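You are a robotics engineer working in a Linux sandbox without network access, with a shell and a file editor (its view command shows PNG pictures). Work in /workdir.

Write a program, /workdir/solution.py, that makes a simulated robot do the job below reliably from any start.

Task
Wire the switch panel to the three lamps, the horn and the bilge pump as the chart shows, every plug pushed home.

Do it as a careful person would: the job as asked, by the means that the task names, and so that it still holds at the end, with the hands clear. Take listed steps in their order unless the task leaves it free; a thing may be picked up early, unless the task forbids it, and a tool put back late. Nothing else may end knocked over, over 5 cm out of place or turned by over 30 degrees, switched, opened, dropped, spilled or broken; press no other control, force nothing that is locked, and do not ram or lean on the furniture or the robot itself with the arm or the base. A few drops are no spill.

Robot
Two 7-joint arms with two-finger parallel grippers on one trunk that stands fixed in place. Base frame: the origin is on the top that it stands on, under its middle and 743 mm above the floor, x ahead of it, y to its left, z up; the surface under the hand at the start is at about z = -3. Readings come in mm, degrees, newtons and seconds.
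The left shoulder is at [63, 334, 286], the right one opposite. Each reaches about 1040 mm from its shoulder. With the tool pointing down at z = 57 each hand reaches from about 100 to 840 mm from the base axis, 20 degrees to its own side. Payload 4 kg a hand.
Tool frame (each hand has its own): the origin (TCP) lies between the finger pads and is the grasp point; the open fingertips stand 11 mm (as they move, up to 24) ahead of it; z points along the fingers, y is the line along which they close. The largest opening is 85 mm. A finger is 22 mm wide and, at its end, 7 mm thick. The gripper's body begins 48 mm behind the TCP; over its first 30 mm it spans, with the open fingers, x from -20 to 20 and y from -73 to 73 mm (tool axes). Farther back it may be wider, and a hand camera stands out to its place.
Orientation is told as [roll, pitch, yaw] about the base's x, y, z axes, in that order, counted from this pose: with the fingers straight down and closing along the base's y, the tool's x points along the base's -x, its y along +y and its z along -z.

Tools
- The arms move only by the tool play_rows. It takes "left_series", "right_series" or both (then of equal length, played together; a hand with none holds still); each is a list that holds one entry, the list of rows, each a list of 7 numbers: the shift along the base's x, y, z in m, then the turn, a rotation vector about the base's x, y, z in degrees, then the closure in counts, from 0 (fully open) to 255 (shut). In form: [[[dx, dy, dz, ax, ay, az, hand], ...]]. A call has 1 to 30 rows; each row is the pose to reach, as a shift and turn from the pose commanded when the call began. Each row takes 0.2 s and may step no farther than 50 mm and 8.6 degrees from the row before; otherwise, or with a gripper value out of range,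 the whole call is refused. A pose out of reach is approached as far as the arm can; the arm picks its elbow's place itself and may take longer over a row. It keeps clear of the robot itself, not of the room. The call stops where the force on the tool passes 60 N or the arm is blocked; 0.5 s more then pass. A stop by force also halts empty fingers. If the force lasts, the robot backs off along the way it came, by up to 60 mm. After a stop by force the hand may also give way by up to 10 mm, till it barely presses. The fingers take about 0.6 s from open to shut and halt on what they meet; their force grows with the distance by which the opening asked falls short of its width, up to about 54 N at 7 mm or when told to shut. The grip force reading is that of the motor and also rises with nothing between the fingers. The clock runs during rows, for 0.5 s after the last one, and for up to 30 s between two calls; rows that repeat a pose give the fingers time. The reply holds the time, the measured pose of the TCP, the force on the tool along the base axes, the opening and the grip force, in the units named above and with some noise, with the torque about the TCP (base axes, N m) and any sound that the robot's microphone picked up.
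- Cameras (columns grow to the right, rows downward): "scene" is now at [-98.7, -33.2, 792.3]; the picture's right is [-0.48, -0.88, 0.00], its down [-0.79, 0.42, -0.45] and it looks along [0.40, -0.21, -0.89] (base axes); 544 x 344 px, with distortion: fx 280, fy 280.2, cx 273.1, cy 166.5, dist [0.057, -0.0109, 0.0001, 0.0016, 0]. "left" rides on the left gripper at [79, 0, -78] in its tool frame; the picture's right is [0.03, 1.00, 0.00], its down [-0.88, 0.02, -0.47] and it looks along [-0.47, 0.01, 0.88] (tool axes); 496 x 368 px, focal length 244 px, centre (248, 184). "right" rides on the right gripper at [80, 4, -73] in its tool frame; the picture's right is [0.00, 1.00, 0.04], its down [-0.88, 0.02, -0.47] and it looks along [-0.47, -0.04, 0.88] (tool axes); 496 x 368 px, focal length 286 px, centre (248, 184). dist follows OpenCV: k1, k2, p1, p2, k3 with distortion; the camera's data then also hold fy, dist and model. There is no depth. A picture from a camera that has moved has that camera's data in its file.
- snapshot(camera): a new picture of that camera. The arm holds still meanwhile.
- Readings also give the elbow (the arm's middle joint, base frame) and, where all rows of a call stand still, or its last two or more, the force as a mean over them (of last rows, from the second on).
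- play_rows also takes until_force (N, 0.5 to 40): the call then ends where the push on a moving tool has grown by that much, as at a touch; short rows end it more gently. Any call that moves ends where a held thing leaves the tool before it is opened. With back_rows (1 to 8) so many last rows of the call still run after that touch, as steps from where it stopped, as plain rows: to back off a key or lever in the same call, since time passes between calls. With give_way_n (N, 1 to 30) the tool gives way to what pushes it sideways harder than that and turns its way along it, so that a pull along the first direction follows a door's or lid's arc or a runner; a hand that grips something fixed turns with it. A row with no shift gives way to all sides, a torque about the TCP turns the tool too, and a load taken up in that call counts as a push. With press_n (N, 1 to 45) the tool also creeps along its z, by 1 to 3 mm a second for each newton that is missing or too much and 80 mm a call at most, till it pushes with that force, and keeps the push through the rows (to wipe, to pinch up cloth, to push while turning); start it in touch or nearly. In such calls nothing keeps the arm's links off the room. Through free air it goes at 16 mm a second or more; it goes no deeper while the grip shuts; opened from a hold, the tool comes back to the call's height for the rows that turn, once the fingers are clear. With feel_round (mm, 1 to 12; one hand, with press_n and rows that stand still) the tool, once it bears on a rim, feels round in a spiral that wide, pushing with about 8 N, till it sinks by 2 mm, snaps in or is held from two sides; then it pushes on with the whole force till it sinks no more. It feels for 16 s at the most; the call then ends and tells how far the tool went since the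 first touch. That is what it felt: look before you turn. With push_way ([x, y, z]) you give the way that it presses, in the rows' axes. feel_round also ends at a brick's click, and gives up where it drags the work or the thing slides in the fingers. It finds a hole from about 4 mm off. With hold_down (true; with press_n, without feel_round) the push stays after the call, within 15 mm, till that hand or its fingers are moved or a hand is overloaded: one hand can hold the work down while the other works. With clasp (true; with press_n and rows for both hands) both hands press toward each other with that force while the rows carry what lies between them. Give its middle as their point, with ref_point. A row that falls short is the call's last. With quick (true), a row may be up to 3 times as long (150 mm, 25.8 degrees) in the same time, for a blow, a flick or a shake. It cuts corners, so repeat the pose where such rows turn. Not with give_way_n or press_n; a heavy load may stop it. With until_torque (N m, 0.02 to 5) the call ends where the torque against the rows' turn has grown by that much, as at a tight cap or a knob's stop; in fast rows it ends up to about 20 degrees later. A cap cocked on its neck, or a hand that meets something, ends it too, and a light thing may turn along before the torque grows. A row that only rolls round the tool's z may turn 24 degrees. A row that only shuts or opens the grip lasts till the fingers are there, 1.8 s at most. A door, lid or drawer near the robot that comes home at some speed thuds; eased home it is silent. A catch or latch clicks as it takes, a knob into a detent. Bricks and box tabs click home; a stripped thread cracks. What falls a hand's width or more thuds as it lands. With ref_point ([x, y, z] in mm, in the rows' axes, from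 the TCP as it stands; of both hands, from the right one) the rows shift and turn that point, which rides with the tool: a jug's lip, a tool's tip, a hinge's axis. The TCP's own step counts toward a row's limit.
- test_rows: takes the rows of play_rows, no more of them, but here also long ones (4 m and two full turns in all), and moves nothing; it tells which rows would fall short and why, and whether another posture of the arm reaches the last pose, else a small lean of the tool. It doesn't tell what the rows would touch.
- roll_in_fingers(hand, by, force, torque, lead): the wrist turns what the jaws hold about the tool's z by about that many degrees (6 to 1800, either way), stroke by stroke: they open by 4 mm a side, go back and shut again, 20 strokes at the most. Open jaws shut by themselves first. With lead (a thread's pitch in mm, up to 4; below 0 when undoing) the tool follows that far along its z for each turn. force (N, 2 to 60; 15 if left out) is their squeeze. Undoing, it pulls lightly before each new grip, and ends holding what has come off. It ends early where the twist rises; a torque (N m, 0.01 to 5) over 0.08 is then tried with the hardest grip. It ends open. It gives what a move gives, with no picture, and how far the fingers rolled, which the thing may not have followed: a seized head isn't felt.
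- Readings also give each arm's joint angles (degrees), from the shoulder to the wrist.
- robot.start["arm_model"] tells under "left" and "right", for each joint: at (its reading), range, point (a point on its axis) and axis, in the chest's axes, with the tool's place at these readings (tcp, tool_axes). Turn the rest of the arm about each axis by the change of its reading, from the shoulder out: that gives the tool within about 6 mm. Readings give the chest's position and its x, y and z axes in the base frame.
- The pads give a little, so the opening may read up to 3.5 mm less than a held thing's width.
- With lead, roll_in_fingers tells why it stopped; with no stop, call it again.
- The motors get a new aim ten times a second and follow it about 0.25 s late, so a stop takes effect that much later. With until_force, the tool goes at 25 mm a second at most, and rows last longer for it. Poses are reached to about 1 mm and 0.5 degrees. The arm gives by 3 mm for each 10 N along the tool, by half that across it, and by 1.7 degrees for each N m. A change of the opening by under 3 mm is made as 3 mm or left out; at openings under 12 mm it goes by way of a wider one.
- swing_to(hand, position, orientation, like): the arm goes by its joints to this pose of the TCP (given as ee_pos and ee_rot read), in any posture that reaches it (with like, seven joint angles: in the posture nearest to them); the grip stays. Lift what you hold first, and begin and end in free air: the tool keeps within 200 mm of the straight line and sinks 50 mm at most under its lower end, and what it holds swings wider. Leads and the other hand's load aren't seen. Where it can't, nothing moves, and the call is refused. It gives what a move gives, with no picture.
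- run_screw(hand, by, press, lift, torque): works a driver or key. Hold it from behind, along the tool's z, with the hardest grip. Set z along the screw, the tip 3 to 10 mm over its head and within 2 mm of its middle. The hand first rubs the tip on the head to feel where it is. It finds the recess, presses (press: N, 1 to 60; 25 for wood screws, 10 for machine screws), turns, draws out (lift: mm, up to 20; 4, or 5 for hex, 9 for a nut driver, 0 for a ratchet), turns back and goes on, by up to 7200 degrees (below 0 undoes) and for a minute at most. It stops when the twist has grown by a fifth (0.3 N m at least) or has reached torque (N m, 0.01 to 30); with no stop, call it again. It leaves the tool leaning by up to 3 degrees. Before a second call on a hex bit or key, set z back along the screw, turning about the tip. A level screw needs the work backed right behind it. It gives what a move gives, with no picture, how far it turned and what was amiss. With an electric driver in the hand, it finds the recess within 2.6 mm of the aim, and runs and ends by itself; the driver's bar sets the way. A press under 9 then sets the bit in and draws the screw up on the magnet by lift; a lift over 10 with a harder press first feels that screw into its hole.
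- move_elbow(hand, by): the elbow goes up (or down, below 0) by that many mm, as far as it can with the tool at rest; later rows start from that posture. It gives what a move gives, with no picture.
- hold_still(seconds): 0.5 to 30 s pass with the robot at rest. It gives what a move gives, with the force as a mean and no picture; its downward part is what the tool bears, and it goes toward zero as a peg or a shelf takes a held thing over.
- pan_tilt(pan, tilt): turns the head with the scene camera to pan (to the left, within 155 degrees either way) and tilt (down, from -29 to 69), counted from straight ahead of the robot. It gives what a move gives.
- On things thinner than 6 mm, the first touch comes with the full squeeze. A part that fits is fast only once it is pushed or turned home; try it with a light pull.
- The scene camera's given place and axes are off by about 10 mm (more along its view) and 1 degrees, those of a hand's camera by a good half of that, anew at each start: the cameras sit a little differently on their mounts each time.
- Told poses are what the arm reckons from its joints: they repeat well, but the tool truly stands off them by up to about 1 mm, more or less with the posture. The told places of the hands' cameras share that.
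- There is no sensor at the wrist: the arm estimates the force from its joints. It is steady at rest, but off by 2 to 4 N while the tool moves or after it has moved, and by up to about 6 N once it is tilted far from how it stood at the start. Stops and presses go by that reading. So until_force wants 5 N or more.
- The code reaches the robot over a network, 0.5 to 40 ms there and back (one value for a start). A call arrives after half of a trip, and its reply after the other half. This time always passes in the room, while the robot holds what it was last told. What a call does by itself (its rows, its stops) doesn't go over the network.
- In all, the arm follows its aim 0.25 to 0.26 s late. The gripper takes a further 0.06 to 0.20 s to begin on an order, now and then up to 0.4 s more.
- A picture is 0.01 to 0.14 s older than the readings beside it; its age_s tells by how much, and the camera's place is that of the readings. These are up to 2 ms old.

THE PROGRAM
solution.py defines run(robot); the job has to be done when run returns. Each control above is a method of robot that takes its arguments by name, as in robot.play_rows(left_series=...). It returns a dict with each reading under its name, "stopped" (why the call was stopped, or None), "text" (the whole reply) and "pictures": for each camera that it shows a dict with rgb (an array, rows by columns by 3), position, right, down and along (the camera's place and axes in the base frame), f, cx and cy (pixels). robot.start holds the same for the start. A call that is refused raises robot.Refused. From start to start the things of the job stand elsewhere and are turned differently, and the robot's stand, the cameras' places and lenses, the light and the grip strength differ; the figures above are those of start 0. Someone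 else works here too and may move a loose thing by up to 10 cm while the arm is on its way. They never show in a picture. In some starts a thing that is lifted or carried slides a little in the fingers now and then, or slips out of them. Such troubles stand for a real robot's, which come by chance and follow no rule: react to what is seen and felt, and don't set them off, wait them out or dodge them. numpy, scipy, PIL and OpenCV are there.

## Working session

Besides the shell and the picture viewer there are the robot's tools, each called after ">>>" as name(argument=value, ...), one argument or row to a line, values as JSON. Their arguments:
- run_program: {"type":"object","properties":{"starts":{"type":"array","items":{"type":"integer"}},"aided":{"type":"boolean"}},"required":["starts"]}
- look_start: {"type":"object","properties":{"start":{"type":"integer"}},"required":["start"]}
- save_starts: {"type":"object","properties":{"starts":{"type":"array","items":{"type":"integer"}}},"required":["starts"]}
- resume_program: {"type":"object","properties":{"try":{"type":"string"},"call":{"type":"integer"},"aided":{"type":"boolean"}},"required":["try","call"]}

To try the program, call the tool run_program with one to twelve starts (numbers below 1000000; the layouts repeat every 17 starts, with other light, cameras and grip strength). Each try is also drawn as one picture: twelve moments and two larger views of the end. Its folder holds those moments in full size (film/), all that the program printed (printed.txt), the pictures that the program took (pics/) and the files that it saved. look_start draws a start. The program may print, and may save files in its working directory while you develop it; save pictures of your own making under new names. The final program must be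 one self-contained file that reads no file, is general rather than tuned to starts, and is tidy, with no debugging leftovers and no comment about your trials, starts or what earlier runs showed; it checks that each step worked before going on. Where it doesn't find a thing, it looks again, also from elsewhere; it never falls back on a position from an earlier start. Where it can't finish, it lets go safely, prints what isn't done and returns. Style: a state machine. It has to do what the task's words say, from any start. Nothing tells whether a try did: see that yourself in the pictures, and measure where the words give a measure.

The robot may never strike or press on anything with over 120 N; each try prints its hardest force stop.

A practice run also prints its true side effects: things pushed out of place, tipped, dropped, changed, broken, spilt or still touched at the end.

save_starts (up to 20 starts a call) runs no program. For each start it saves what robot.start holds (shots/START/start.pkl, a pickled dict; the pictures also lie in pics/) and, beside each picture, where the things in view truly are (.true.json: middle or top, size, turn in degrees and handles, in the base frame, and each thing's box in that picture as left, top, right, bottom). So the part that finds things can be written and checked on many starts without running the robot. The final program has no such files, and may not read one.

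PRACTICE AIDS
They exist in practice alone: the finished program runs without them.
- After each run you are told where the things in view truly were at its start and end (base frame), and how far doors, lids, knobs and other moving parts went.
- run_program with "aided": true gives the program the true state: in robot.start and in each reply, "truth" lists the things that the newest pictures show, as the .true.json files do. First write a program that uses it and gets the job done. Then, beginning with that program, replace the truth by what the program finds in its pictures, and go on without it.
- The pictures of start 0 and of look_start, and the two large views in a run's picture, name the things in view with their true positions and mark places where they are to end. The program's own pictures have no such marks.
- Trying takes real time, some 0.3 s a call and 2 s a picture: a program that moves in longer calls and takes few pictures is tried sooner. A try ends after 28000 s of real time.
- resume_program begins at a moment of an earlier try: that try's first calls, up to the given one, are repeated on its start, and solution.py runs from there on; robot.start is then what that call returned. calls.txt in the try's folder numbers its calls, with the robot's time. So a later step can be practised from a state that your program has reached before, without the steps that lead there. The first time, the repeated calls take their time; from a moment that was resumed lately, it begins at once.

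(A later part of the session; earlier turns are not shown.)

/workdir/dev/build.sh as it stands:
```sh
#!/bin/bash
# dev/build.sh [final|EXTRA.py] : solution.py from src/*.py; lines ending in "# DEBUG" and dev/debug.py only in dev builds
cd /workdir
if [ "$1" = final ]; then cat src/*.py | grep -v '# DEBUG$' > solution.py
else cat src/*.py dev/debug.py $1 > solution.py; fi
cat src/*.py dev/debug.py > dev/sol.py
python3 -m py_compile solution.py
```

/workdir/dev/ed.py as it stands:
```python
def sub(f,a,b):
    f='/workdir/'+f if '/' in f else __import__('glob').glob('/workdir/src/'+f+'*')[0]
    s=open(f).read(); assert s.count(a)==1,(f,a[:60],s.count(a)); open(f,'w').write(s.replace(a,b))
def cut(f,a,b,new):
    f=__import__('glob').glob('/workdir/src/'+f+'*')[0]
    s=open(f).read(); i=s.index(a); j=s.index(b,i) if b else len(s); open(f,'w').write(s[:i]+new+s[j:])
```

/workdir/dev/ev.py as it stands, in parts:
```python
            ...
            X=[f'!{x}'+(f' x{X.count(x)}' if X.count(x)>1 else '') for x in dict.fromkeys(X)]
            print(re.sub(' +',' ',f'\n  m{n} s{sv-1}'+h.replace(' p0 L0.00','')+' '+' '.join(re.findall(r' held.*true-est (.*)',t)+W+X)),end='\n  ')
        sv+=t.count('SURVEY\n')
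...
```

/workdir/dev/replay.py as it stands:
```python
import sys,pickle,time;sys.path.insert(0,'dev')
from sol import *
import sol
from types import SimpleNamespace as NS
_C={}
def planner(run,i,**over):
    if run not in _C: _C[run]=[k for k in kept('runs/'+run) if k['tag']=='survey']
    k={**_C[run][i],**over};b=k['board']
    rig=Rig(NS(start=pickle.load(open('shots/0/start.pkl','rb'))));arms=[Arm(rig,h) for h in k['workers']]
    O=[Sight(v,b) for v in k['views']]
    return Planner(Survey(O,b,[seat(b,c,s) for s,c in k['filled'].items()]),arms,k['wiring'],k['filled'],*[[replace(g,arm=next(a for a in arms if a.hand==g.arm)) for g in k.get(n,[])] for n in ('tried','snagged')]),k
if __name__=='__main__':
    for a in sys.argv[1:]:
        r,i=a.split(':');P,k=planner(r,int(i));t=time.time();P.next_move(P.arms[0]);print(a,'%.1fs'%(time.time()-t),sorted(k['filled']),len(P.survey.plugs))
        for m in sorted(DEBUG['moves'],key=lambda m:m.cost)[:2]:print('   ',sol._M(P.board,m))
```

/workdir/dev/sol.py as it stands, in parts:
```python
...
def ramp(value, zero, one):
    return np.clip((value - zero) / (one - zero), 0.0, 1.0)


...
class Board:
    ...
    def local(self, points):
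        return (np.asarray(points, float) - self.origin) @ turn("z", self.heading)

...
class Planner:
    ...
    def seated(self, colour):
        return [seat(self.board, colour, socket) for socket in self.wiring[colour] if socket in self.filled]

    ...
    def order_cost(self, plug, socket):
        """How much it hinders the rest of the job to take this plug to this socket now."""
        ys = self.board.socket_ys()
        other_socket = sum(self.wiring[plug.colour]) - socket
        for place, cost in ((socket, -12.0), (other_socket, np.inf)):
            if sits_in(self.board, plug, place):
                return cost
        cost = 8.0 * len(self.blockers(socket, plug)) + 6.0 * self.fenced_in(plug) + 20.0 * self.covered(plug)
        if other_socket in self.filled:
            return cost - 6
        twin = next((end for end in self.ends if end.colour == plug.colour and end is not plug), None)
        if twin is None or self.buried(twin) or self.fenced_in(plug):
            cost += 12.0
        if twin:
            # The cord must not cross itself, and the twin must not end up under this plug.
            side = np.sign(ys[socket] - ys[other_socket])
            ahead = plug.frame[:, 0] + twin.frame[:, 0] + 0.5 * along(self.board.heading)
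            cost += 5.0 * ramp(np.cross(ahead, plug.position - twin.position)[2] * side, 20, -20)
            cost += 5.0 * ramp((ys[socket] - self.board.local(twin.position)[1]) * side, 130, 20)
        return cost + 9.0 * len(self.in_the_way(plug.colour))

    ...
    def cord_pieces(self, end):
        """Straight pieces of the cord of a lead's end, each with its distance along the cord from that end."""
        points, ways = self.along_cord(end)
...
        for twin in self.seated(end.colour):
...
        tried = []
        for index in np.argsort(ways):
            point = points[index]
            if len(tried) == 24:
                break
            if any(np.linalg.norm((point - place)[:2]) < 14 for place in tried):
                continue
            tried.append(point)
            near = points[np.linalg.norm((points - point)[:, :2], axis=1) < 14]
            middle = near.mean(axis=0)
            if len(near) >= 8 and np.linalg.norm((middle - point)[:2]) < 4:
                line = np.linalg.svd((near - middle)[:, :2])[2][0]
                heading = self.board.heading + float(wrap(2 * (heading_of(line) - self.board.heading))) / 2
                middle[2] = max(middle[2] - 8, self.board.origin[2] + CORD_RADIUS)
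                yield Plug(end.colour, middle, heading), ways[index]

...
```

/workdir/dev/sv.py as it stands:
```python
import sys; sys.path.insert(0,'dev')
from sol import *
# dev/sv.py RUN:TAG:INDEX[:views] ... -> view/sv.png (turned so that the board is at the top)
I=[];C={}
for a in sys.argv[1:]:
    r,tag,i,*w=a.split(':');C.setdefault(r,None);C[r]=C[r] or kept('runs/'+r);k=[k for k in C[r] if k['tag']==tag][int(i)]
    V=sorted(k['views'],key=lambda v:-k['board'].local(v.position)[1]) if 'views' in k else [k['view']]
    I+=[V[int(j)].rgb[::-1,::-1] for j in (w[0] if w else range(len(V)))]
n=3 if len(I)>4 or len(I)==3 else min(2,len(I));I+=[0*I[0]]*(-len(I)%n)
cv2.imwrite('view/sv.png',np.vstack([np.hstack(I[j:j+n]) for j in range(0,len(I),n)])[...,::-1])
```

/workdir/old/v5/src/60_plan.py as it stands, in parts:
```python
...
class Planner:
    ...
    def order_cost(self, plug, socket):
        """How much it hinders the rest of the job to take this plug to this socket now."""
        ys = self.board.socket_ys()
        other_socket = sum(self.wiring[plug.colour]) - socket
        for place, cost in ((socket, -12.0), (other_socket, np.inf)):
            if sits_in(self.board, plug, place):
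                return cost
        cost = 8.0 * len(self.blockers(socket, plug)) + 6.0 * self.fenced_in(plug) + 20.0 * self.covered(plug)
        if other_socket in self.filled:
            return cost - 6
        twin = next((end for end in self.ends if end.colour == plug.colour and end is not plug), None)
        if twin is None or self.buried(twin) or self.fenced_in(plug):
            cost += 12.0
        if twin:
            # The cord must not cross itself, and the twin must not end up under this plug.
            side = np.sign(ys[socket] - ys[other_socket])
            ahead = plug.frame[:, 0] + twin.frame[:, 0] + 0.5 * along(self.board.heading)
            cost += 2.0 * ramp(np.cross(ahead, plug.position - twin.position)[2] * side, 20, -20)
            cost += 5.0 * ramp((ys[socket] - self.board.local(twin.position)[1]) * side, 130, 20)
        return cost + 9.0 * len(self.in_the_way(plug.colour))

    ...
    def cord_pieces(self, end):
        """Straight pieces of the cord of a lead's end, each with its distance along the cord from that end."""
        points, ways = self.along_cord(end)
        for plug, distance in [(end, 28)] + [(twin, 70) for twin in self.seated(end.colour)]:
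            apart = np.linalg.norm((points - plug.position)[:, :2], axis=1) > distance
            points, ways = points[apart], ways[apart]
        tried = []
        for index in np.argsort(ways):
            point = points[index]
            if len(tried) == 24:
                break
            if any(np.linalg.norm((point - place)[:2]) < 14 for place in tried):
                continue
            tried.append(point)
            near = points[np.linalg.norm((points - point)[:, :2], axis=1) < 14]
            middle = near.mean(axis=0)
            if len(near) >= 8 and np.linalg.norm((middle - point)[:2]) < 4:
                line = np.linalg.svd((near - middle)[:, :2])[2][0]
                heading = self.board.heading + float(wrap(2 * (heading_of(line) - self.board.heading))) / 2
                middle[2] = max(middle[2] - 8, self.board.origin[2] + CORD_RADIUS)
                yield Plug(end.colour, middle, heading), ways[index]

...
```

View /workdir/view/sv.png

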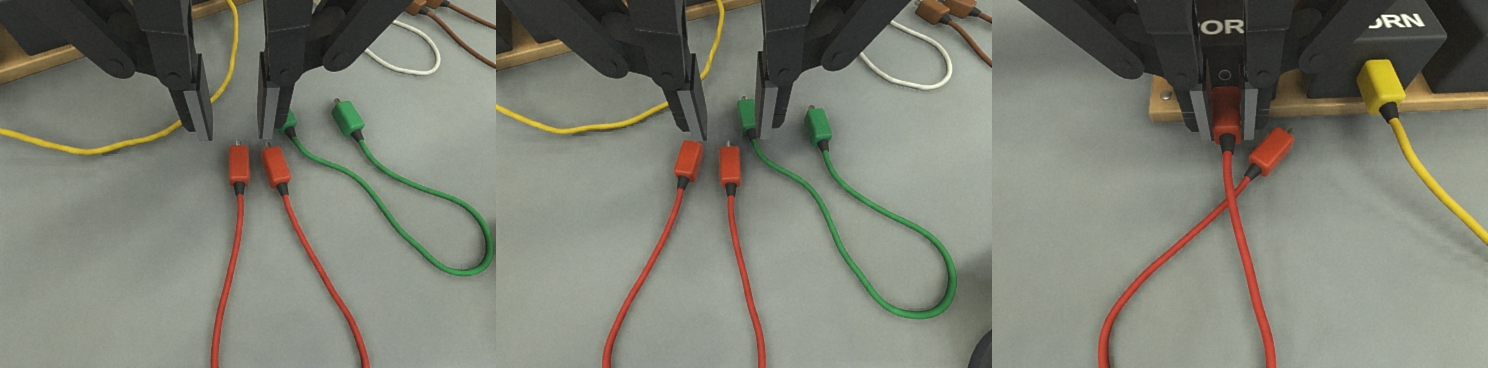

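```bash
cd /workdir && cat > /tmp/e5.py <<'EOF'
import sys; sys.path.insert(0,'dev')
from ed import *
sub('60','cost += 2.0 * ramp(np.cross(ahead','cost += 5.0 * ramp(np.cross(ahead')
cut('60','        for plug, distance in [(end, 28)]','        tried = []','''        usable = np.linalg.norm((points - end.position)[:, :2], axis=1) > 28
        for twin in self.seated(end.colour):
            usable &= np.linalg.norm(points - twin.position, axis=1) > 70 + 3 * self.board.local(points)[:, 2]
        points, ways = points[usable], ways[usable]
''')
EOF
python3 /tmp/e5.py && dev/build.sh && python3 dev/replay.py 022_start199:{5,6,7} 2>&1 | cut -c1-150 | sed 's/ p0 L0.00//g'
```

```text
022_start199:5 0.4s [1, 6] 8
    2.3 l r(-192,135,8 h-33 p0 L0.86) w15 a-4 g25 r-4 p0 c2.3 -> 5
    2.7 r r(-192,135,8 h-33 p0 L0.86) w15 a-4 g25 r-4 p0 c2.1 -> 5
022_start199:6 1.1s [1, 6] 8
    3.1 l r(-191,135,8 h-33 p0 L0.86) w15 a-0 g25 r0 p0 c3.1 -> 5
    3.8 l g(-170,74,8 h-14 p-1 L0.78) w15 a-4 g29 r0 p-1 c0.5 -> g(-214,68,8 h-15)
022_start199:7 1.6s [1, 5, 6] 7
    0.2 l r(-91,408,2 h-49) w7 a0 g21 r0 p0 c0.5 -> r(-168,537,2 h-49)
    0.5 r r(-112,365,2 h18) w7 a-0 g21 r0 p-5 c0.9 -> r(-221,270,2 h18)
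```

>>> run_program(
  starts=[34000,51001,680002,850004,1705,340006,6807,170008,85009,510010,17014,935016],
)

```text
start 34000: the program ran to its end; ended at 808 s after 500 calls; force stops 0; side effects: none; picture: runs/023_start34000/film.png
truly, at the start (base frame, mm): red lead middle [217.0, 86.0, 3.0]; red plug middle [300.0, 69.0, 5.0], turned -107.0 degrees; red plug middle [323.0, 82.0, 6.0], turned -108.0 degrees; yellow lead middle [231.0, 151.0, 2.0]; yellow plug middle [301.0, 214.0, 5.0], turned -69.0 degrees; yellow plug middle [326.0, 199.0, 5.0], turned -47.0 degrees; white lead middle [270.0, -247.0, 0.0]; white plug middle [337.0, -158.0, 5.0], turned -51.0 degrees; white plug middle [377.0, -232.0, 5.0], turned -66.0 degrees; brown lead middle [236.0, -379.0, 0.0]; brown plug middle [320.0, -323.0, 5.0], turned -76.0 degrees; brown plug middle [339.0, -363.0, 5.0], turned -67.0 degrees; green lead middle [271.0, -64.0, 0.0]; green plug middle [373.0, -19.0, 5.0], turned -81.0 degrees; green plug middle [373.0, -103.0, 5.0], turned -96.0 degrees; wiring chart middle [653.0, -85.0, 141.0], turned -88.0 degrees
truly, at the end (base frame, mm): red lead middle [334.0, 95.0, 23.0]; red plug middle [396.0, -42.0, 34.0], turned -91.0 degrees; red plug middle [394.0, 238.0, 34.0], turned -88.0 degrees; yellow lead middle [312.0, 28.0, 21.0]; yellow plug middle [395.0, 149.0, 34.0], turned -89.0 degrees; yellow plug middle [397.0, -89.0, 34.0], turned -91.0 degrees; white lead middle [306.0, -39.0, 15.0]; white plug middle [396.0, 59.0, 34.0], turned -89.0 degrees; white plug middle [397.0, -136.0, 33.0], turned -89.0 degrees; brown lead middle [302.0, -258.0, 16.0]; brown plug middle [398.0, -183.0, 34.0], turned -89.0 degrees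; brown plug middle [399.0, -331.0, 34.0], turned -90.0 degrees; green lead middle [308.0, -329.0, 15.0]; green plug middle [398.0, -230.0, 34.0], turned -89.0 degrees; green plug middle [400.0, -426.0, 34.0], turned -90.0 degrees
All five leads are wired.

start 51001: the program ran to its end; ended at 805 s after 515 calls; force stops 0; side effects: none; picture: runs/023_start51001/film.png
truly, at the start (base frame, mm): red lead middle [287.0, 215.0, 2.0]; red plug middle [383.0, 262.0, 7.0], turned -81.0 degrees; red plug middle [393.0, 198.0, 7.0], turned -81.0 degrees; yellow lead middle [180.0, 334.0, 2.0]; yellow plug middle [286.0, 363.0, 7.0], turned -95.0 degrees; yellow plug middle [276.0, 304.0, 7.0], turned -75.0 degrees; white lead middle [259.0, -73.0, 2.0]; white plug middle [359.0, -11.0, 7.0], turned -66.0 degrees; white plug middle [346.0, -62.0, 7.0], turned -55.0 degrees; brown lead middle [217.0, -211.0, 2.0]; brown plug middle [339.0, -164.0, 7.0], turned -76.0 degrees; brown plug middle [294.0, -266.0, 7.0], turned -97.0 degrees; green lead middle [228.0, 105.0, 2.0]; green plug middle [354.0, 140.0, 7.0], turned -81.0 degrees; green plug middle [299.0, 39.0, 7.0], turned -113.0 degrees; wiring chart middle [654.0, 102.0, 148.0], turned -90.0 degrees
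truly, at the end (base frame, mm): red lead middle [350.0, 280.0, 21.0]; red plug middle [420.0, 418.0, 36.0], turned -90.0 degrees; red plug middle [418.0, 140.0, 36.0], turned -91.0 degrees; yellow lead middle [335.0, 211.0, 18.0]; yellow plug middle [419.0, 328.0, 35.0], turned -90.0 degrees; yellow plug middle [418.0, 92.0, 36.0], turned -91.0 degrees; white lead middle [327.0, 142.0, 18.0]; white plug middle [419.0, 238.0, 36.0], turned -90.0 degrees; white plug middle [418.0, 44.0, 36.0], turned -91.0 degrees; brown lead middle [320.0, -80.0, 17.0]; brown plug middle [417.0, -5.0, 36.0], turned -90.0 degrees; brown plug middle [416.0, -151.0, 36.0], turned -91.0 degrees; green lead middle [347.0, -146.0, 21.0]; green plug middle [417.0, -53.0, 35.0], turned -90.0 degrees; green plug middle [415.0, -246.0, 36.0], turned -92.0 degrees
All five leads are wired.

start 680002: the program ran to its end; ended at 731 s after 457 calls; force stops 0; side effects: none; picture: runs/023_start680002/film.png
truly, at the start (base frame, mm): red lead middle [727.0, 118.0, -6.0]; red plug middle [719.0, 10.0, -2.0], turned 149.0 degrees; red plug middle [680.0, 40.0, -2.0], turned 139.0 degrees; yellow lead middle [824.0, 287.0, -6.0]; yellow plug middle [825.0, 172.0, -2.0], turned 167.0 degrees; yellow plug middle [738.0, 218.0, -2.0], turned 144.0 degrees; white lead middle [294.0, 75.0, -6.0]; white plug middle [396.0, 68.0, -2.0], turned -109.0 degrees; white plug middle [360.0, -28.0, -2.0], turned -127.0 degrees; brown lead middle [179.0, 122.0, -6.0]; brown plug middle [227.0, 22.0, -2.0], turned -166.0 degrees; brown plug middle [143.0, 18.0, -2.0], turned 177.0 degrees; green lead middle [517.0, 134.0, -6.0]; green plug middle [625.0, 71.0, -2.0], turned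 -135.0 degrees; green plug middle [491.0, 16.0, -2.0], turned -177.0 degrees; wiring chart middle [577.0, -254.0, 132.0], turned -170.0 degrees
truly, at the end (base frame, mm): red lead middle [716.0, 68.0, 14.0]; red plug middle [863.0, 16.0, 27.0], turned -173.0 degrees; red plug middle [587.0, -16.0, 27.0], turned -174.0 degrees; yellow lead middle [646.0, 75.0, 14.0]; yellow plug middle [774.0, 5.0, 28.0], turned -173.0 degrees; yellow plug middle [539.0, -22.0, 27.0], turned -174.0 degrees; white lead middle [582.0, 76.0, 9.0]; white plug middle [684.0, -5.0, 27.0], turned -173.0 degrees; white plug middle [491.0, -26.0, 27.0], turned -175.0 degrees; brown lead middle [360.0, 56.0, 9.0]; brown plug middle [443.0, -33.0, 27.0], turned -173.0 degrees; brown plug middle [297.0, -49.0, 27.0], turned -174.0 degrees; green lead middle [289.0, 43.0, 12.0]; green plug middle [395.0, -38.0, 27.0], turned -173.0 degrees; green plug middle [203.0, -60.0, 27.0], turned -175.0 degrees; wiring chart middle [577.0, -254.0, 132.0], turned -170.0 degrees
All five leads are wired.

start 850004: the program ran to its end; ended at 813 s after 500 calls; force stops 0; side effects: none; picture: runs/023_start850004/film.png
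truly, at the start (base frame, mm): red lead middle [646.0, 227.0, -4.0]; red plug middle [719.0, 143.0, 0.0], turned -163.0 degrees; red plug middle [585.0, 112.0, 0.0], turned 164.0 degrees; yellow lead middle [753.0, 263.0, -4.0]; yellow plug middle [805.0, 190.0, 0.0], turned -160.0 degrees; yellow plug middle [759.0, 144.0, 0.0], turned -170.0 degrees; white lead middle [341.0, 106.0, -4.0]; white plug middle [404.0, 5.0, 0.0], turned -160.0 degrees; white plug middle [331.0, 12.0, 0.0], turned -160.0 degrees; brown lead middle [211.0, 114.0, -4.0]; brown plug middle [250.0, 8.0, 0.0], turned -173.0 degrees; brown plug middle [195.0, 17.0, 0.0], turned -170.0 degrees; green lead middle [414.0, 192.0, -4.0]; green plug middle [510.0, 125.0, 0.0], turned -138.0 degrees; green plug middle [454.0, 112.0, 0.0], turned -128.0 degrees; wiring chart middle [605.0, -220.0, 142.0], turned -167.0 degrees
truly, at the end (base frame, mm): red lead middle [695.0, 129.0, 19.0]; red plug middle [847.0, 96.0, 29.0], turned -165.0 degrees; red plug middle [575.0, 26.0, 29.0], turned -167.0 degrees; yellow lead middle [624.0, 123.0, 11.0]; yellow plug middle [759.0, 74.0, 29.0], turned -164.0 degrees; yellow plug middle [530.0, 14.0, 29.0], turned -166.0 degrees; white lead middle [556.0, 116.0, 13.0]; white plug middle [672.0, 51.0, 29.0], turned -165.0 degrees; white plug middle [484.0, 2.0, 29.0], turned -166.0 degrees; brown lead middle [342.0, 66.0, 10.0]; brown plug middle [438.0, -9.0, 29.0], turned -164.0 degrees; brown plug middle [295.0, -47.0, 28.0], turned -166.0 degrees; green lead middle [276.0, 43.0, 15.0]; green plug middle [393.0, -21.0, 30.0], turned -165.0 degrees; green plug middle [204.0, -71.0, 29.0], turned -167.0 degrees; wiring chart middle [605.0, -220.0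, 142.0], turned -167.0 degrees
All five leads are wired.

start 1705: the program ran to its end; ended at 840 s after 503 calls; force stops 0; side effects: none; picture: runs/023_start1705/film.png
truly, at the start (base frame, mm): red lead middle [168.0, 19.0, -5.0]; red plug middle [233.0, 112.0, -1.0], turned -53.0 degrees; red plug middle [261.0, 53.0, -1.0], turned -41.0 degrees; yellow lead middle [238.0, 119.0, -6.0]; yellow plug middle [325.0, 181.0, -1.0], turned -72.0 degrees; yellow plug middle [345.0, 120.0, -1.0], turned -72.0 degrees; white lead middle [268.0, -134.0, -4.0]; white plug middle [379.0, -116.0, -1.0], turned -95.0 degrees; white plug middle [360.0, -181.0, -1.0], turned -97.0 degrees; brown lead middle [292.0, -319.0, -6.0]; brown plug middle [399.0, -304.0, -1.0], turned -90.0 degrees; brown plug middle [387.0, -337.0, -1.0], turned -85.0 degrees; green lead middle [266.0, -101.0, -4.0]; green plug middle [318.0, -12.0, -1.0], turned -51.0 degrees; green plug middle [368.0, -57.0, -1.0], turned -52.0 degrees; wiring chart middle [655.0, 50.0, 156.0], turned -72.0 degrees
truly, at the end (base frame, mm): red lead middle [284.0, 175.0, 16.0]; red plug middle [318.0, 327.0, 28.0], turned -75.0 degrees; red plug middle [387.0, 57.0, 28.0], turned -78.0 degrees; yellow lead middle [292.0, 104.0, 9.0]; yellow plug middle [341.0, 240.0, 28.0], turned -75.0 degrees; yellow plug middle [401.0, 11.0, 28.0], turned -76.0 degrees; white lead middle [299.0, 36.0, 11.0]; white plug middle [364.0, 153.0, 28.0], turned -75.0 degrees; white plug middle [412.0, -36.0, 28.0], turned -76.0 degrees; brown lead middle [349.0, -177.0, 8.0]; brown plug middle [425.0, -83.0, 27.0], turned -74.0 degrees; brown plug middle [462.0, -224.0, 27.0], turned -77.0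 degrees; green lead middle [370.0, -236.0, 16.0]; green plug middle [437.0, -128.0, 28.0], turned -75.0 degrees; green plug middle [485.0, -315.0, 27.0], turned -103.0 degrees
All five leads are wired.

start 340006: the program ran to its end; ended at 747 s after 475 calls; force stops 0; side effects: none; picture: runs/023_start340006/film.png
truly, at the start (base frame, mm): red lead middle [199.0, -15.0, -2.0]; red plug middle [305.0, 15.0, 0.0], turned -96.0 degrees; red plug middle [286.0, -38.0, 0.0], turned -65.0 degrees; yellow lead middle [186.0, 167.0, -5.0]; yellow plug middle [289.0, 177.0, 0.0], turned -95.0 degrees; yellow plug middle [283.0, 113.0, 0.0], turned -105.0 degrees; white lead middle [211.0, -160.0, -5.0]; white plug middle [339.0, -169.0, 0.0], turned -100.0 degrees; white plug middle [256.0, -256.0, 0.0], turned -133.0 degrees; brown lead middle [166.0, -453.0, -5.0]; brown plug middle [193.0, -347.0, 0.0], turned -26.0 degrees; brown plug middle [234.0, -375.0, 0.0], turned -27.0 degrees; green lead middle [208.0, -47.0, -2.0]; green plug middle [298.0, -112.0, 0.0], turned -134.0 degrees; green plug middle [260.0, -117.0, 0.0], turned -157.0 degrees; wiring chart middle [639.0, -163.0, 153.0], turned -101.0 degrees
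truly, at the end (base frame, mm): red lead middle [337.0, 61.0, 13.0]; red plug middle [433.0, 182.0, 30.0], turned -100.0 degrees; red plug middle [379.0, -86.0, 29.0], turned -103.0 degrees; yellow lead middle [310.0, -4.0, 11.0]; yellow plug middle [416.0, 94.0, 30.0], turned -100.0 degrees; yellow plug middle [369.0, -135.0, 30.0], turned -103.0 degrees; white lead middle [288.0, -73.0, 10.0]; white plug middle [398.0, 6.0, 29.0], turned -100.0 degrees; white plug middle [359.0, -184.0, 30.0], turned -102.0 degrees; brown lead middle [238.0, -284.0, 10.0]; brown plug middle [349.0, -234.0, 29.0], turned -101.0 degrees; brown plug middle [319.0, -375.0, 29.0], turned -102.0 degrees; green lead middle [228.0, -357.0, 15.0]; green plug middle [339.0, -282.0, 29.0], turned -101.0 degrees; green plug middle [302.0, -469.0, 29.0], turned -102.0 degrees
All five leads are wired.

start 6807: the program ran to its end; ended at 1018 s after 628 calls; force stops 0; side effects: none; picture: runs/023_start6807/film.png
truly, at the start (base frame, mm): red lead middle [275.0, 178.0, 0.0]; red plug middle [361.0, 149.0, 2.0], turned -133.0 degrees; red plug middle [347.0, 85.0, 2.0], turned -127.0 degrees; yellow lead middle [292.0, 272.0, -1.0]; yellow plug middle [394.0, 303.0, 2.0], turned -94.0 degrees; yellow plug middle [392.0, 238.0, 2.0], turned -88.0 degrees; white lead middle [252.0, -54.0, -1.0]; white plug middle [358.0, -103.0, 2.0], turned -126.0 degrees; white plug middle [305.0, -129.0, 2.0], turned -122.0 degrees; brown lead middle [242.0, -188.0, -2.0]; brown plug middle [338.0, -242.0, 2.0], turned -144.0 degrees; brown plug middle [269.0, -297.0, 2.0], turned -143.0 degrees; green lead middle [243.0, -22.0, -1.0]; green plug middle [319.0, 41.0,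 2.0], turned -74.0 degrees; green plug middle [357.0, -18.0, 2.0], turned -72.0 degrees; wiring chart middle [677.0, -85.0, 141.0], turned -103.0 degrees
truly, at the end (base frame, mm): red lead middle [409.0, 196.0, 12.0]; red plug middle [501.0, 322.0, 30.0], turned -97.0 degrees; red plug middle [452.0, 47.0, 30.0], turned -104.0 degrees; yellow lead middle [383.0, 132.0, 18.0]; yellow plug middle [486.0, 235.0, 30.0], turned -100.0 degrees; yellow plug middle [444.0, 0.0, 30.0], turned -100.0 degrees; white lead middle [362.0, 64.0, 11.0]; white plug middle [469.0, 145.0, 30.0], turned -97.0 degrees; white plug middle [435.0, -44.0, 30.0], turned -103.0 degrees; brown lead middle [319.0, -148.0, 12.0]; brown plug middle [427.0, -91.0, 30.0], turned -100.0 degrees; brown plug middle [401.0, -238.0, 30.0], turned -100.0 degrees; green lead middle [312.0, -218.0, 16.0]; green plug middle [419.0, -137.0, 30.0], turned -100.0 degrees; green plug middle [385.0, -331.0, 30.0], turned -101.0 degrees
All five leads are wired.

start 170008: the program ran to its end; ended at 1005 s after 620 calls; force stops 0; side effects: none; picture: runs/023_start170008/film.png
truly, at the start (base frame, mm): red lead middle [238.0, 159.0, 2.0]; red plug middle [344.0, 177.0, 6.0], turned -95.0 degrees; red plug middle [331.0, 137.0, 6.0], turned -75.0 degrees; yellow lead middle [282.0, 330.0, 2.0]; yellow plug middle [375.0, 380.0, 6.0], turned -84.0 degrees; yellow plug middle [392.0, 284.0, 6.0], turned -101.0 degrees; white lead middle [134.0, -112.0, 2.0]; white plug middle [222.0, -54.0, 6.0], turned -79.0 degrees; white plug middle [246.0, -124.0, 6.0], turned -79.0 degrees; brown lead middle [234.0, -293.0, 2.0]; brown plug middle [278.0, -188.0, 6.0], turned -25.0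 degrees; brown plug middle [341.0, -269.0, 6.0], turned -57.0 degrees; green lead middle [298.0, 26.0, 2.0]; green plug middle [372.0, -3.0, 6.0], turned -105.0 degrees; green plug middle [370.0, -68.0, 6.0], turned -99.0 degrees; wiring chart middle [651.0, 68.0, 144.0], turned -94.0 degrees
truly, at the end (base frame, mm): red lead middle [341.0, 253.0, 21.0]; red plug middle [421.0, 386.0, 36.0], turned -94.0 degrees; red plug middle [398.0, 109.0, 36.0], turned -95.0 degrees; yellow lead middle [321.0, 185.0, 17.0]; yellow plug middle [413.0, 296.0, 34.0], turned -95.0 degrees; yellow plug middle [394.0, 61.0, 36.0], turned -95.0 degrees; white lead middle [307.0, 117.0, 17.0]; white plug middle [406.0, 207.0, 36.0], turned -94.0 degrees; white plug middle [391.0, 12.0, 36.0], turned -95.0 degrees; brown lead middle [285.0, -97.0, 16.0]; brown plug middle [387.0, -36.0, 36.0], turned -94.0 degrees; brown plug middle [375.0, -182.0, 35.0], turned -95.0 degrees; green lead middle [309.0, -153.0, 25.0]; green plug middle [383.0, -84.0, 36.0], turned -95.0 degrees; green plug middle [367.0, -277.0, 36.0], turned -95.0 degrees
All five leads are wired.

start 85009: the program ran to its end; ended at 977 s after 597 calls; force stops 0; side effects: none; picture: runs/023_start85009/film.png
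truly, at the start (base frame, mm): red lead middle [292.0, 89.0, -3.0]; red plug middle [368.0, 177.0, 2.0], turned -54.0 degrees; red plug middle [388.0, 109.0, 2.0], turned -55.0 degrees; yellow lead middle [182.0, 218.0, -3.0]; yellow plug middle [250.0, 303.0, 2.0], turned -57.0 degrees; yellow plug middle [287.0, 240.0, 2.0], turned -54.0 degrees; white lead middle [287.0, -101.0, -3.0]; white plug middle [394.0, -89.0, 2.0], turned -101.0 degrees; white plug middle [381.0, -152.0, 2.0], turned -101.0 degrees; brown lead middle [211.0, -198.0, -3.0]; brown plug middle [316.0, -186.0, 2.0], turned -109.0 degrees; brown plug middle [307.0, -250.0, 2.0], turned -103.0 degrees; green lead middle [234.0, -28.0, -1.0]; green plug middle [323.0, 30.0, 2.0], turned -74.0 degrees; green plug middle [342.0, -31.0, 2.0], turned -76.0 degrees; wiring chart middle [654.0, -14.0, 146.0], turned -88.0 degrees
truly, at the end (base frame, mm): red lead middle [333.0, 227.0, 15.0]; red plug middle [401.0, 367.0, 31.0], turned -86.0 degrees; red plug middle [406.0, 90.0, 31.0], turned -89.0 degrees; yellow lead middle [321.0, 159.0, 14.0]; yellow plug middle [403.0, 278.0, 31.0], turned -89.0 degrees; yellow plug middle [406.0, 43.0, 31.0], turned -92.0 degrees; white lead middle [338.0, 82.0, 22.0]; white plug middle [405.0, 188.0, 31.0], turned -89.0 degrees; white plug middle [408.0, -7.0, 31.0], turned -89.0 degrees; brown lead middle [313.0, -133.0, 13.0]; brown plug middle [409.0, -56.0, 31.0], turned -88.0 degrees; brown plug middle [412.0, -202.0, 31.0], turned -89.0 degrees; green lead middle [319.0, -202.0, 16.0]; green plug middle [410.0, -104.0, 32.0], turned -89.0 degrees; green plug middle [413.0, -297.0, 31.0], turned -90.0 degrees
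All five leads are wired.

start 510010: the program ran to its end; ended at 1059 s after 645 calls; force stops 0; side effects: none; picture: runs/023_start510010/film.png
truly, at the start (base frame, mm): red lead middle [208.0, 155.0, 3.0]; red plug middle [300.0, 100.0, 6.0], turned -134.0 degrees; red plug middle [267.0, 72.0, 5.0], turned -128.0 degrees; yellow lead middle [268.0, 212.0, 1.0]; yellow plug middle [356.0, 242.0, 5.0], turned -94.0 degrees; yellow plug middle [377.0, 209.0, 5.0], turned -75.0 degrees; white lead middle [241.0, -108.0, 1.0]; white plug middle [354.0, -91.0, 5.0], turned -96.0 degrees; white plug middle [327.0, -175.0, 5.0], turned -110.0 degrees; brown lead middle [267.0, -276.0, 1.0]; brown plug middle [375.0, -257.0, 5.0], turned -100.0 degrees; brown plug middle [354.0, -359.0, 5.0], turned -121.0 degrees; green lead middle [272.0, 11.0, 1.0]; green plug middle [380.0, 24.0, 5.0], turned -102.0 degrees; green plug middle [367.0, -38.0, 5.0], turned -102.0 degrees; wiring chart middle [666.0, -45.0, 161.0], turned -92.0 degrees
truly, at the end (base frame, mm): red lead middle [338.0, 162.0, 24.0]; red plug middle [418.0, 296.0, 35.0], turned -90.0 degrees; red plug middle [405.0, 21.0, 35.0], turned -93.0 degrees; yellow lead middle [323.0, 92.0, 19.0]; yellow plug middle [414.0, 206.0, 35.0], turned -90.0 degrees; yellow plug middle [402.0, -28.0, 35.0], turned -93.0 degrees; white lead middle [313.0, 25.0, 16.0]; white plug middle [410.0, 117.0, 35.0], turned -93.0 degrees; white plug middle [400.0, -77.0, 35.0], turned -94.0 degrees; brown lead middle [296.0, -194.0, 16.0]; brown plug middle [397.0, -127.0, 35.0], turned -92.0 degrees; brown plug middle [390.0, -272.0, 35.0], turned -93.0 degrees; green lead middle [298.0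, -271.0, 18.0]; green plug middle [394.0, -175.0, 35.0], turned -93.0 degrees; green plug middle [385.0, -367.0, 35.0], turned -93.0 degrees
All five leads are wired.

start 17014: the program ran to its end; ended at 1169 s after 717 calls; force stops 0; side effects: none; picture: runs/023_start17014/film.png
truly, at the start (base frame, mm): red lead middle [513.0, 114.0, -1.0]; red plug middle [591.0, 59.0, 1.0], turned -144.0 degrees; red plug middle [565.0, 26.0, 3.0], turned -159.0 degrees; yellow lead middle [784.0, 232.0, -3.0]; yellow plug middle [744.0, 150.0, 1.0], turned 129.0 degrees; yellow plug middle [682.0, 168.0, 1.0], turned 132.0 degrees; white lead middle [297.0, 83.0, -2.0]; white plug middle [395.0, 33.0, 1.0], turned -131.0 degrees; white plug middle [346.0, -10.0, 1.0], turned -128.0 degrees; brown lead middle [210.0, 85.0, -3.0]; brown plug middle [260.0, -8.0, 1.0], turned -167.0 degrees; brown plug middle [190.0, -24.0, 1.0], turned 179.0 degrees; green lead middle [459.0, 86.0, -2.0]; green plug middle [503.0, -8.0, 1.0], turned -153.0 degrees; green plug middle [434.0, -21.0, 1.0], turned 176.0 degrees; wiring chart middle [551.0, -272.0, 155.0], turned -174.0 degrees
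truly, at the end (base frame, mm): red lead middle [300.0, -19.0, 49.0]; red plug middle [393.0, -41.0, 32.0], turned -175.0 degrees; red plug middle [249.0, -55.0, 30.0], turned -176.0 degrees; yellow lead middle [603.0, 64.0, 11.0]; yellow plug middle [726.0, -8.0, 31.0], turned -173.0 degrees; yellow plug middle [493.0, -31.0, 31.0], turned -177.0 degrees; white lead middle [533.0, 66.0, 20.0]; white plug middle [442.0, -36.0, 31.0], turned 6.0 degrees; white plug middle [636.0, -17.0, 31.0], turned 6.0 degrees; brown lead middle [671.0, 60.0, 19.0]; brown plug middle [815.0, 1.0, 31.0], turned -171.0 degrees; brown plug middle [542.0, -26.0, 32.0], turned -175.0 degrees; green lead middle [253.0, -9.0, 29.0]; green plug middle [343.0, -46.0, 31.0], turned 109.0 degrees; green plug middle [155.0, -65.0, 31.0], turned 2.0 degrees; wiring chart middle [551.0, -272.0, 155.0], turned -174.0 degrees
All five leads are wired.

start 935016: the program ran to its end; ended at 762 s after 477 calls; force stops 0; side effects: none; picture: runs/023_start935016/film.png
truly, at the start (base frame, mm): red lead middle [198.0, 123.0, -4.0]; red plug middle [300.0, 146.0, -1.0], turned -90.0 degrees; red plug middle [298.0, 102.0, -1.0], turned -88.0 degrees; yellow lead middle [247.0, 268.0, -5.0]; yellow plug middle [361.0, 263.0, -1.0], turned -110.0 degrees; yellow plug middle [325.0, 208.0, -1.0], turned -105.0 degrees; white lead middle [160.0, -162.0, -5.0]; white plug middle [256.0, -149.0, -1.0], turned -107.0 degrees; white plug middle [258.0, -189.0, -1.0], turned -105.0 degrees; brown lead middle [197.0, -227.0, -3.0]; brown plug middle [310.0, -255.0, -1.0], turned -114.0 degrees; brown plug middle [269.0, -276.0, -1.0], turned -102.0 degrees; green lead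 middle [219.0, 56.0, -5.0]; green plug middle [346.0, 74.0, -1.0], turned -106.0 degrees; green plug middle [269.0, -50.0, -1.0], turned -143.0 degrees; wiring chart middle [624.0, -26.0, 139.0], turned -101.0 degrees
truly, at the end (base frame, mm): red lead middle [336.0, 192.0, 14.0]; red plug middle [427.0, 319.0, 28.0], turned -95.0 degrees; red plug middle [385.0, 44.0, 28.0], turned -99.0 degrees; yellow lead middle [313.0, 126.0, 15.0]; yellow plug middle [413.0, 231.0, 28.0], turned -98.0 degrees; yellow plug middle [378.0, -3.0, 28.0], turned -100.0 degrees; white lead middle [295.0, 55.0, 8.0]; white plug middle [399.0, 142.0, 28.0], turned -97.0 degrees; white plug middle [371.0, -50.0, 28.0], turned -99.0 degrees; brown lead middle [256.0, -156.0, 9.0]; brown plug middle [362.0, -98.0, 27.0], turned -97.0 degrees; brown plug middle [341.0, -243.0, 28.0], turned -99.0 degrees; green lead middle [249.0, -233.0, 13.0]; green plug middle [356.0, -145.0, 29.0], turned -98.0 degrees; green plug middle [326.0, -336.0, 28.0], turned -101.0 degrees
All five leads are wired.
```

```bash
cd /workdir; mkdir -p old/v5b && cp -r src solution.py old/v5b/; grep -h ' wiring' runs/02[123]_*/log.txt | sed 's/np.int64//g' | cut -c1-170 | sort | awk '{print}' | cut -c9- | tail -26 | sed "s/[(),':]//g" | head -30; cat src/40_chart.py; python3 dev/sv.py 023_start17014:chart:0 023_start850004:chart:0
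```

```text
{red 0 5 yellow 1 6 white 2 7 brown 3 8 green 4 9} [0.91 0.9 0.82 0.95 0.93 0.98 0.95 0.95 0.98 0.96]
{red 0 5 yellow 1 6 white 2 7 brown 3 8 green 4 9} [0.91 0.92 0.82 0.93 0.92 0.97 0.96 0.91 0.97 0.97]
{red 0 5 yellow 1 6 white 2 7 brown 3 8 green 4 9} [0.92 0.88 0.88 0.92 0.9 0.97 0.94 0.91 0.9 0.94]
{red 0 5 yellow 1 6 white 2 7 brown 3 8 green 4 9} [0.93 0.88 0.84 0.91 0.9 0.97 0.95 0.92 0.94 0.94]
{red 0 5 yellow 1 6 white 2 7 brown 3 8 green 4 9} [0.93 0.88 0.87 0.92 0.94 0.98 0.95 0.92 0.94 0.97]
{red 0 5 yellow 1 6 white 2 7 brown 3 8 green 4 9} [0.93 0.9 0.86 0.92 0.93 0.97 0.96 0.95 0.96 0.96]
{red 0 5 yellow 1 6 white 2 7 brown 3 8 green 4 9} [0.93 0.92 0.87 0.96 0.95 0.97 0.95 0.91 0.97 0.96]
{red 0 5 yellow 1 6 white 2 7 brown 3 8 green 4 9} [0.93 0.94 0.91 0.96 0.93 0.97 0.96 0.95 0.98 0.96]
{red 0 5 yellow 1 6 white 2 7 brown 3 8 green 4 9} [0.93 0.95 0.89 0.93 0.96 0.97 0.96 0.92 0.97 0.95]
{red 0 5 yellow 1 6 white 2 7 brown 3 8 green 4 9} [0.94 0.85 0.86 0.94 0.91 0.98 0.94 0.87 0.97 0.96]
{red 0 5 yellow 1 6 white 2 7 brown 3 8 green 4 9} [0.94 0.91 0.92 0.96 0.95 0.97 0.96 0.97 0.98 0.95]
{red 0 5 yellow 1 6 white 2 7 brown 3 8 green 4 9} [0.94 0.93 0.86 0.92 0.88 0.98 0.95 0.9 0.96 0.93]
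{red 0 5 yellow 1 6 white 2 7 brown 3 8 green 4 9} [0.94 0.93 0.89 0.96 0.95 0.95 0.94 0.94 0.95 0.96]
{red 0 5 yellow 1 6 white 2 7 brown 3 8 green 4 9} [0.94 0.93 0.9 0.92 0.93 0.94 0.97 0.92 0.96 0.98]
{red 0 5 yellow 1 6 white 2 7 brown 3 8 green 4 9} [0.94 0.98 0.92 0.97 0.97 0.93 0.98 0.94 0.98 0.97]
{red 0 5 yellow 1 6 white 2 7 brown 3 8 green 4 9} [0.95 0.96 0.88 0.97 0.98 0.97 0.96 0.92 0.97 0.97]
{red 0 5 yellow 1 6 white 2 7 brown 3 8 green 4 9} [0.96 0.94 0.95 0.97 0.96 0.99 0.98 0.96 0.98 0.98]
{red 0 5 yellow 1 6 white 2 7 brown 3 8 green 4 9} [0.96 0.95 0.89 0.96 0.92 0.96 0.96 0.93 0.99 0.95]
{red 0 5 yellow 1 6 white 2 7 brown 3 8 green 4 9} [0.96 0.96 0.9 0.96 0.94 0.98 0.96 0.95 0.98 0.98]
{red 0 5 yellow 1 6 white 2 7 brown 3 8 green 4 9} [0.97 0.95 0.92 0.97 0.94 0.97 0.97 0.95 0.98 0.97]
{red 0 5 yellow 1 6 white 2 7 brown 3 8 green 4 9} [0.97 0.95 0.93 0.96 0.96 0.96 0.95 0.95 0.97 0.96]
{red 0 5 yellow 1 6 white 2 7 brown 3 8 green 4 9} [0.97 0.96 0.89 0.94 0.95 0.98 0.98 0.93 0.93 0.97]
{red 0 5 yellow 1 6 white 2 7 brown 3 8 green 4 9} [0.97 0.98 0.92 0.96 0.95 0.96 0.95 0.94 0.96 0.97]
{red 0 5 yellow 1 6 white 2 7 brown 3 8 green 4 9} [0.98 0.95 0.93 0.97 0.98 0.97 0.98 0.95 0.96 0.97]
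{red 0 5 yellow 1 6 white 2 7 brown 3 8 green 4 9} [0.98 0.97 0.92 0.97 0.97 0.97 0.95 0.96 0.98 0.98]
{red 3 8 yellow 1 6 white 2 7 brown 0 5 green 4 9} [0.33 0.89 0.92 0.91 0.91 0.42 0.92 0.92 0.94 0.94]


# ---------------------------------------------------------------------------- the chart

# Colours as logarithms of (red / green, blue / green) under neutral light.
TINTS = {"red": (1.0, -0.1), "yellow": (0.1, -1.3), "white": (0.0, 0.0), "brown": (0.4, -0.3), "green": (-0.8, -0.45)}
CHART_NAMES, CHART_LEAN = np.array([210.0, 180.0, 145.0]), 55.0


def tint_of(rgb):
    return np.log((rgb[..., ::2] + 0.02) / (rgb[..., 1:2] + 0.02))


def word_shape(patch):
    """The bright lettering of a patch, cropped to its extent, as a vector of unit length."""
    ink = ramp(patch, *np.percentile(patch, (25, 97)) + (0, 1e-3)).astype(np.float32)
    rows, columns = np.nonzero(ink > 0.5)
    if len(rows) < 20:
        raise Trouble("a label cannot be read")
    (top, bottom), (left, right) = np.percentile(rows, (2, 98)), np.percentile(columns, (1, 99))
    grid = np.meshgrid(np.linspace(top, bottom, 12), np.linspace(left, right, 64), indexing="ij")
    shape = ndimage.gaussian_filter(ndimage.map_coordinates(ink, grid, order=1), 1.0).ravel()
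    return (shape - shape.mean()) / (shape.std() * np.sqrt(shape.size) + 1e-6)


def dark_plates(sheet, level):
    """The chart's dark name plates from the top down, each as its middle, its width vector and its height."""
    grey = sheet.max(axis=-1)
    parts, count = ndimage.label(ndimage.binary_opening(ndimage.binary_fill_holes(grey < level), np.ones((15, 15))))
    plates = []
    for number in range(1, count + 1):
        middle, (width, height), angle = cv2.minAreaRect(np.argwhere(parts == number)[:, ::-1].astype(np.float32))
        if width < height:
            width, height, angle = height, width, angle - 90
        ground, letters = np.percentile(grey[parts == number], (30, 92))
        if 50 < width < 105 and 1.7 < width / height < 2.9 and ground < 0.6 and letters > ground + 0.2:
            plates.append((np.array(middle), width * along(wrap(2 * angle) / 2)[:2], height))
    column = np.median([middle[0] for middle, _, _ in plates] or [0])
    return [plate for plate in plates if abs(plate[0][0] - column) < 35]


def read_chart(view, board):
    """For each lead's colour, the shape of the circuit's name that the chart joins to it."""
    down = turn("y", -CHART_LEAN) @ (-1, 0, 0)
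    corner = CHART_NAMES - 180 * down + (0, 200, 0)
    sheet = view.sample(view.rgb, board.world(lattice(corner, down, (0, -1, 0), 360, 520)))
    sheet = sheet / (np.percentile(sheet[120:240, 250:420].reshape(-1, 3), 70, axis=0) + 1)
    readings = (dark_plates(sheet, level) for level in (0.62, 0.68, 0.56, 0.74, 0.5))
    plates = next((plates for plates in readings if len(plates) == len(COLOURS)), None)
    if plates is None:
        raise Trouble("the chart's rows are not all in view")
    upright = plates[-1][0] - plates[0][0]
    upright /= np.linalg.norm(upright)

    def patch(image, plate, rights, downs):
        middle, width, height = plate
        pixels = (middle + rights[None, :, None] * width + downs[:, None, None] * height * upright).astype(np.float32)
        return cv2.remap(image, pixels[..., 0], pixels[..., 1], cv2.INTER_LINEAR)

    grey = sheet.mean(axis=-1)
    names = [word_shape(patch(grey, plate, np.linspace(-0.46, 0.46, 140), np.linspace(-0.38, 0.38, 50)))
             for plate in plates]
    strips = [patch(sheet, plate, np.linspace(0.6, 0.9, 20), np.linspace(-0.4, 0.4, 25)) for plate in plates]
    tints = [max(tint_of(np.median(strip, axis=1)), key=np.linalg.norm) for strip in strips]
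    misfit = np.linalg.norm(np.array([TINTS[colour] for colour in COLOURS])[:, None] - tints, axis=-1)
    rows = optimize.linear_sum_assignment(misfit)[1]
    DEBUG['tints'] = np.array(tints)  # DEBUG
    return {colour: names[row] for colour, row in zip(COLOURS, rows)}


def read_labels(views, board):
    """The shape of the name over each socket, from the view that shows it best."""
    names = []
    for index, y in enumerate(board.socket_ys()):
        half = 23.0 if index < len(PANEL_SOCKETS) else 29.0
        grid = board.part(lattice((24, half, BLOCK_TOP), (-0.33, 0, 0), (0, -0.33, 0), 63, int(6 * half)), y)
        patches = []
        for view in views:
            grey = view.rgb.mean(axis=-1, dtype=np.float32)
            grey[view.outline(gripper_solids(view.tcp, view.tool, view.gap, 1.0)[1:])] = np.nan
            patch = view.sample(grey, grid, np.nan)
            if np.isfinite(patch).all():
                spans = view.project(grid[(1, 0), (0, 1)]) - view.project(grid[0, 0])
                patches.append((-np.linalg.svd(spans, compute_uv=False)[-1], patch))
        if not patches:
            raise Trouble("a socket's label is hidden")
        names.append(word_shape(min(patches, key=lambda item: item[0])[1]))
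        DEBUG.setdefault('labels', []).append(min(patches, key=lambda item: item[0])[1])  # DEBUG
    return np.array(names)


def wiring_from(chart, labels):
    """For each lead's colour, its socket on the panel and its socket on a device."""
    likeness = np.array([chart[colour] for colour in COLOURS]) @ labels.T
    count = len(PANEL_SOCKETS)
    panel, device = (optimize.linear_sum_assignment(-part)[1] for part in np.split(likeness, [count], axis=1))
    DEBUG['likeness'] = likeness  # DEBUG
    return {colour: (int(a), int(b) + count) for colour, a, b in zip(COLOURS, panel, device)}
```

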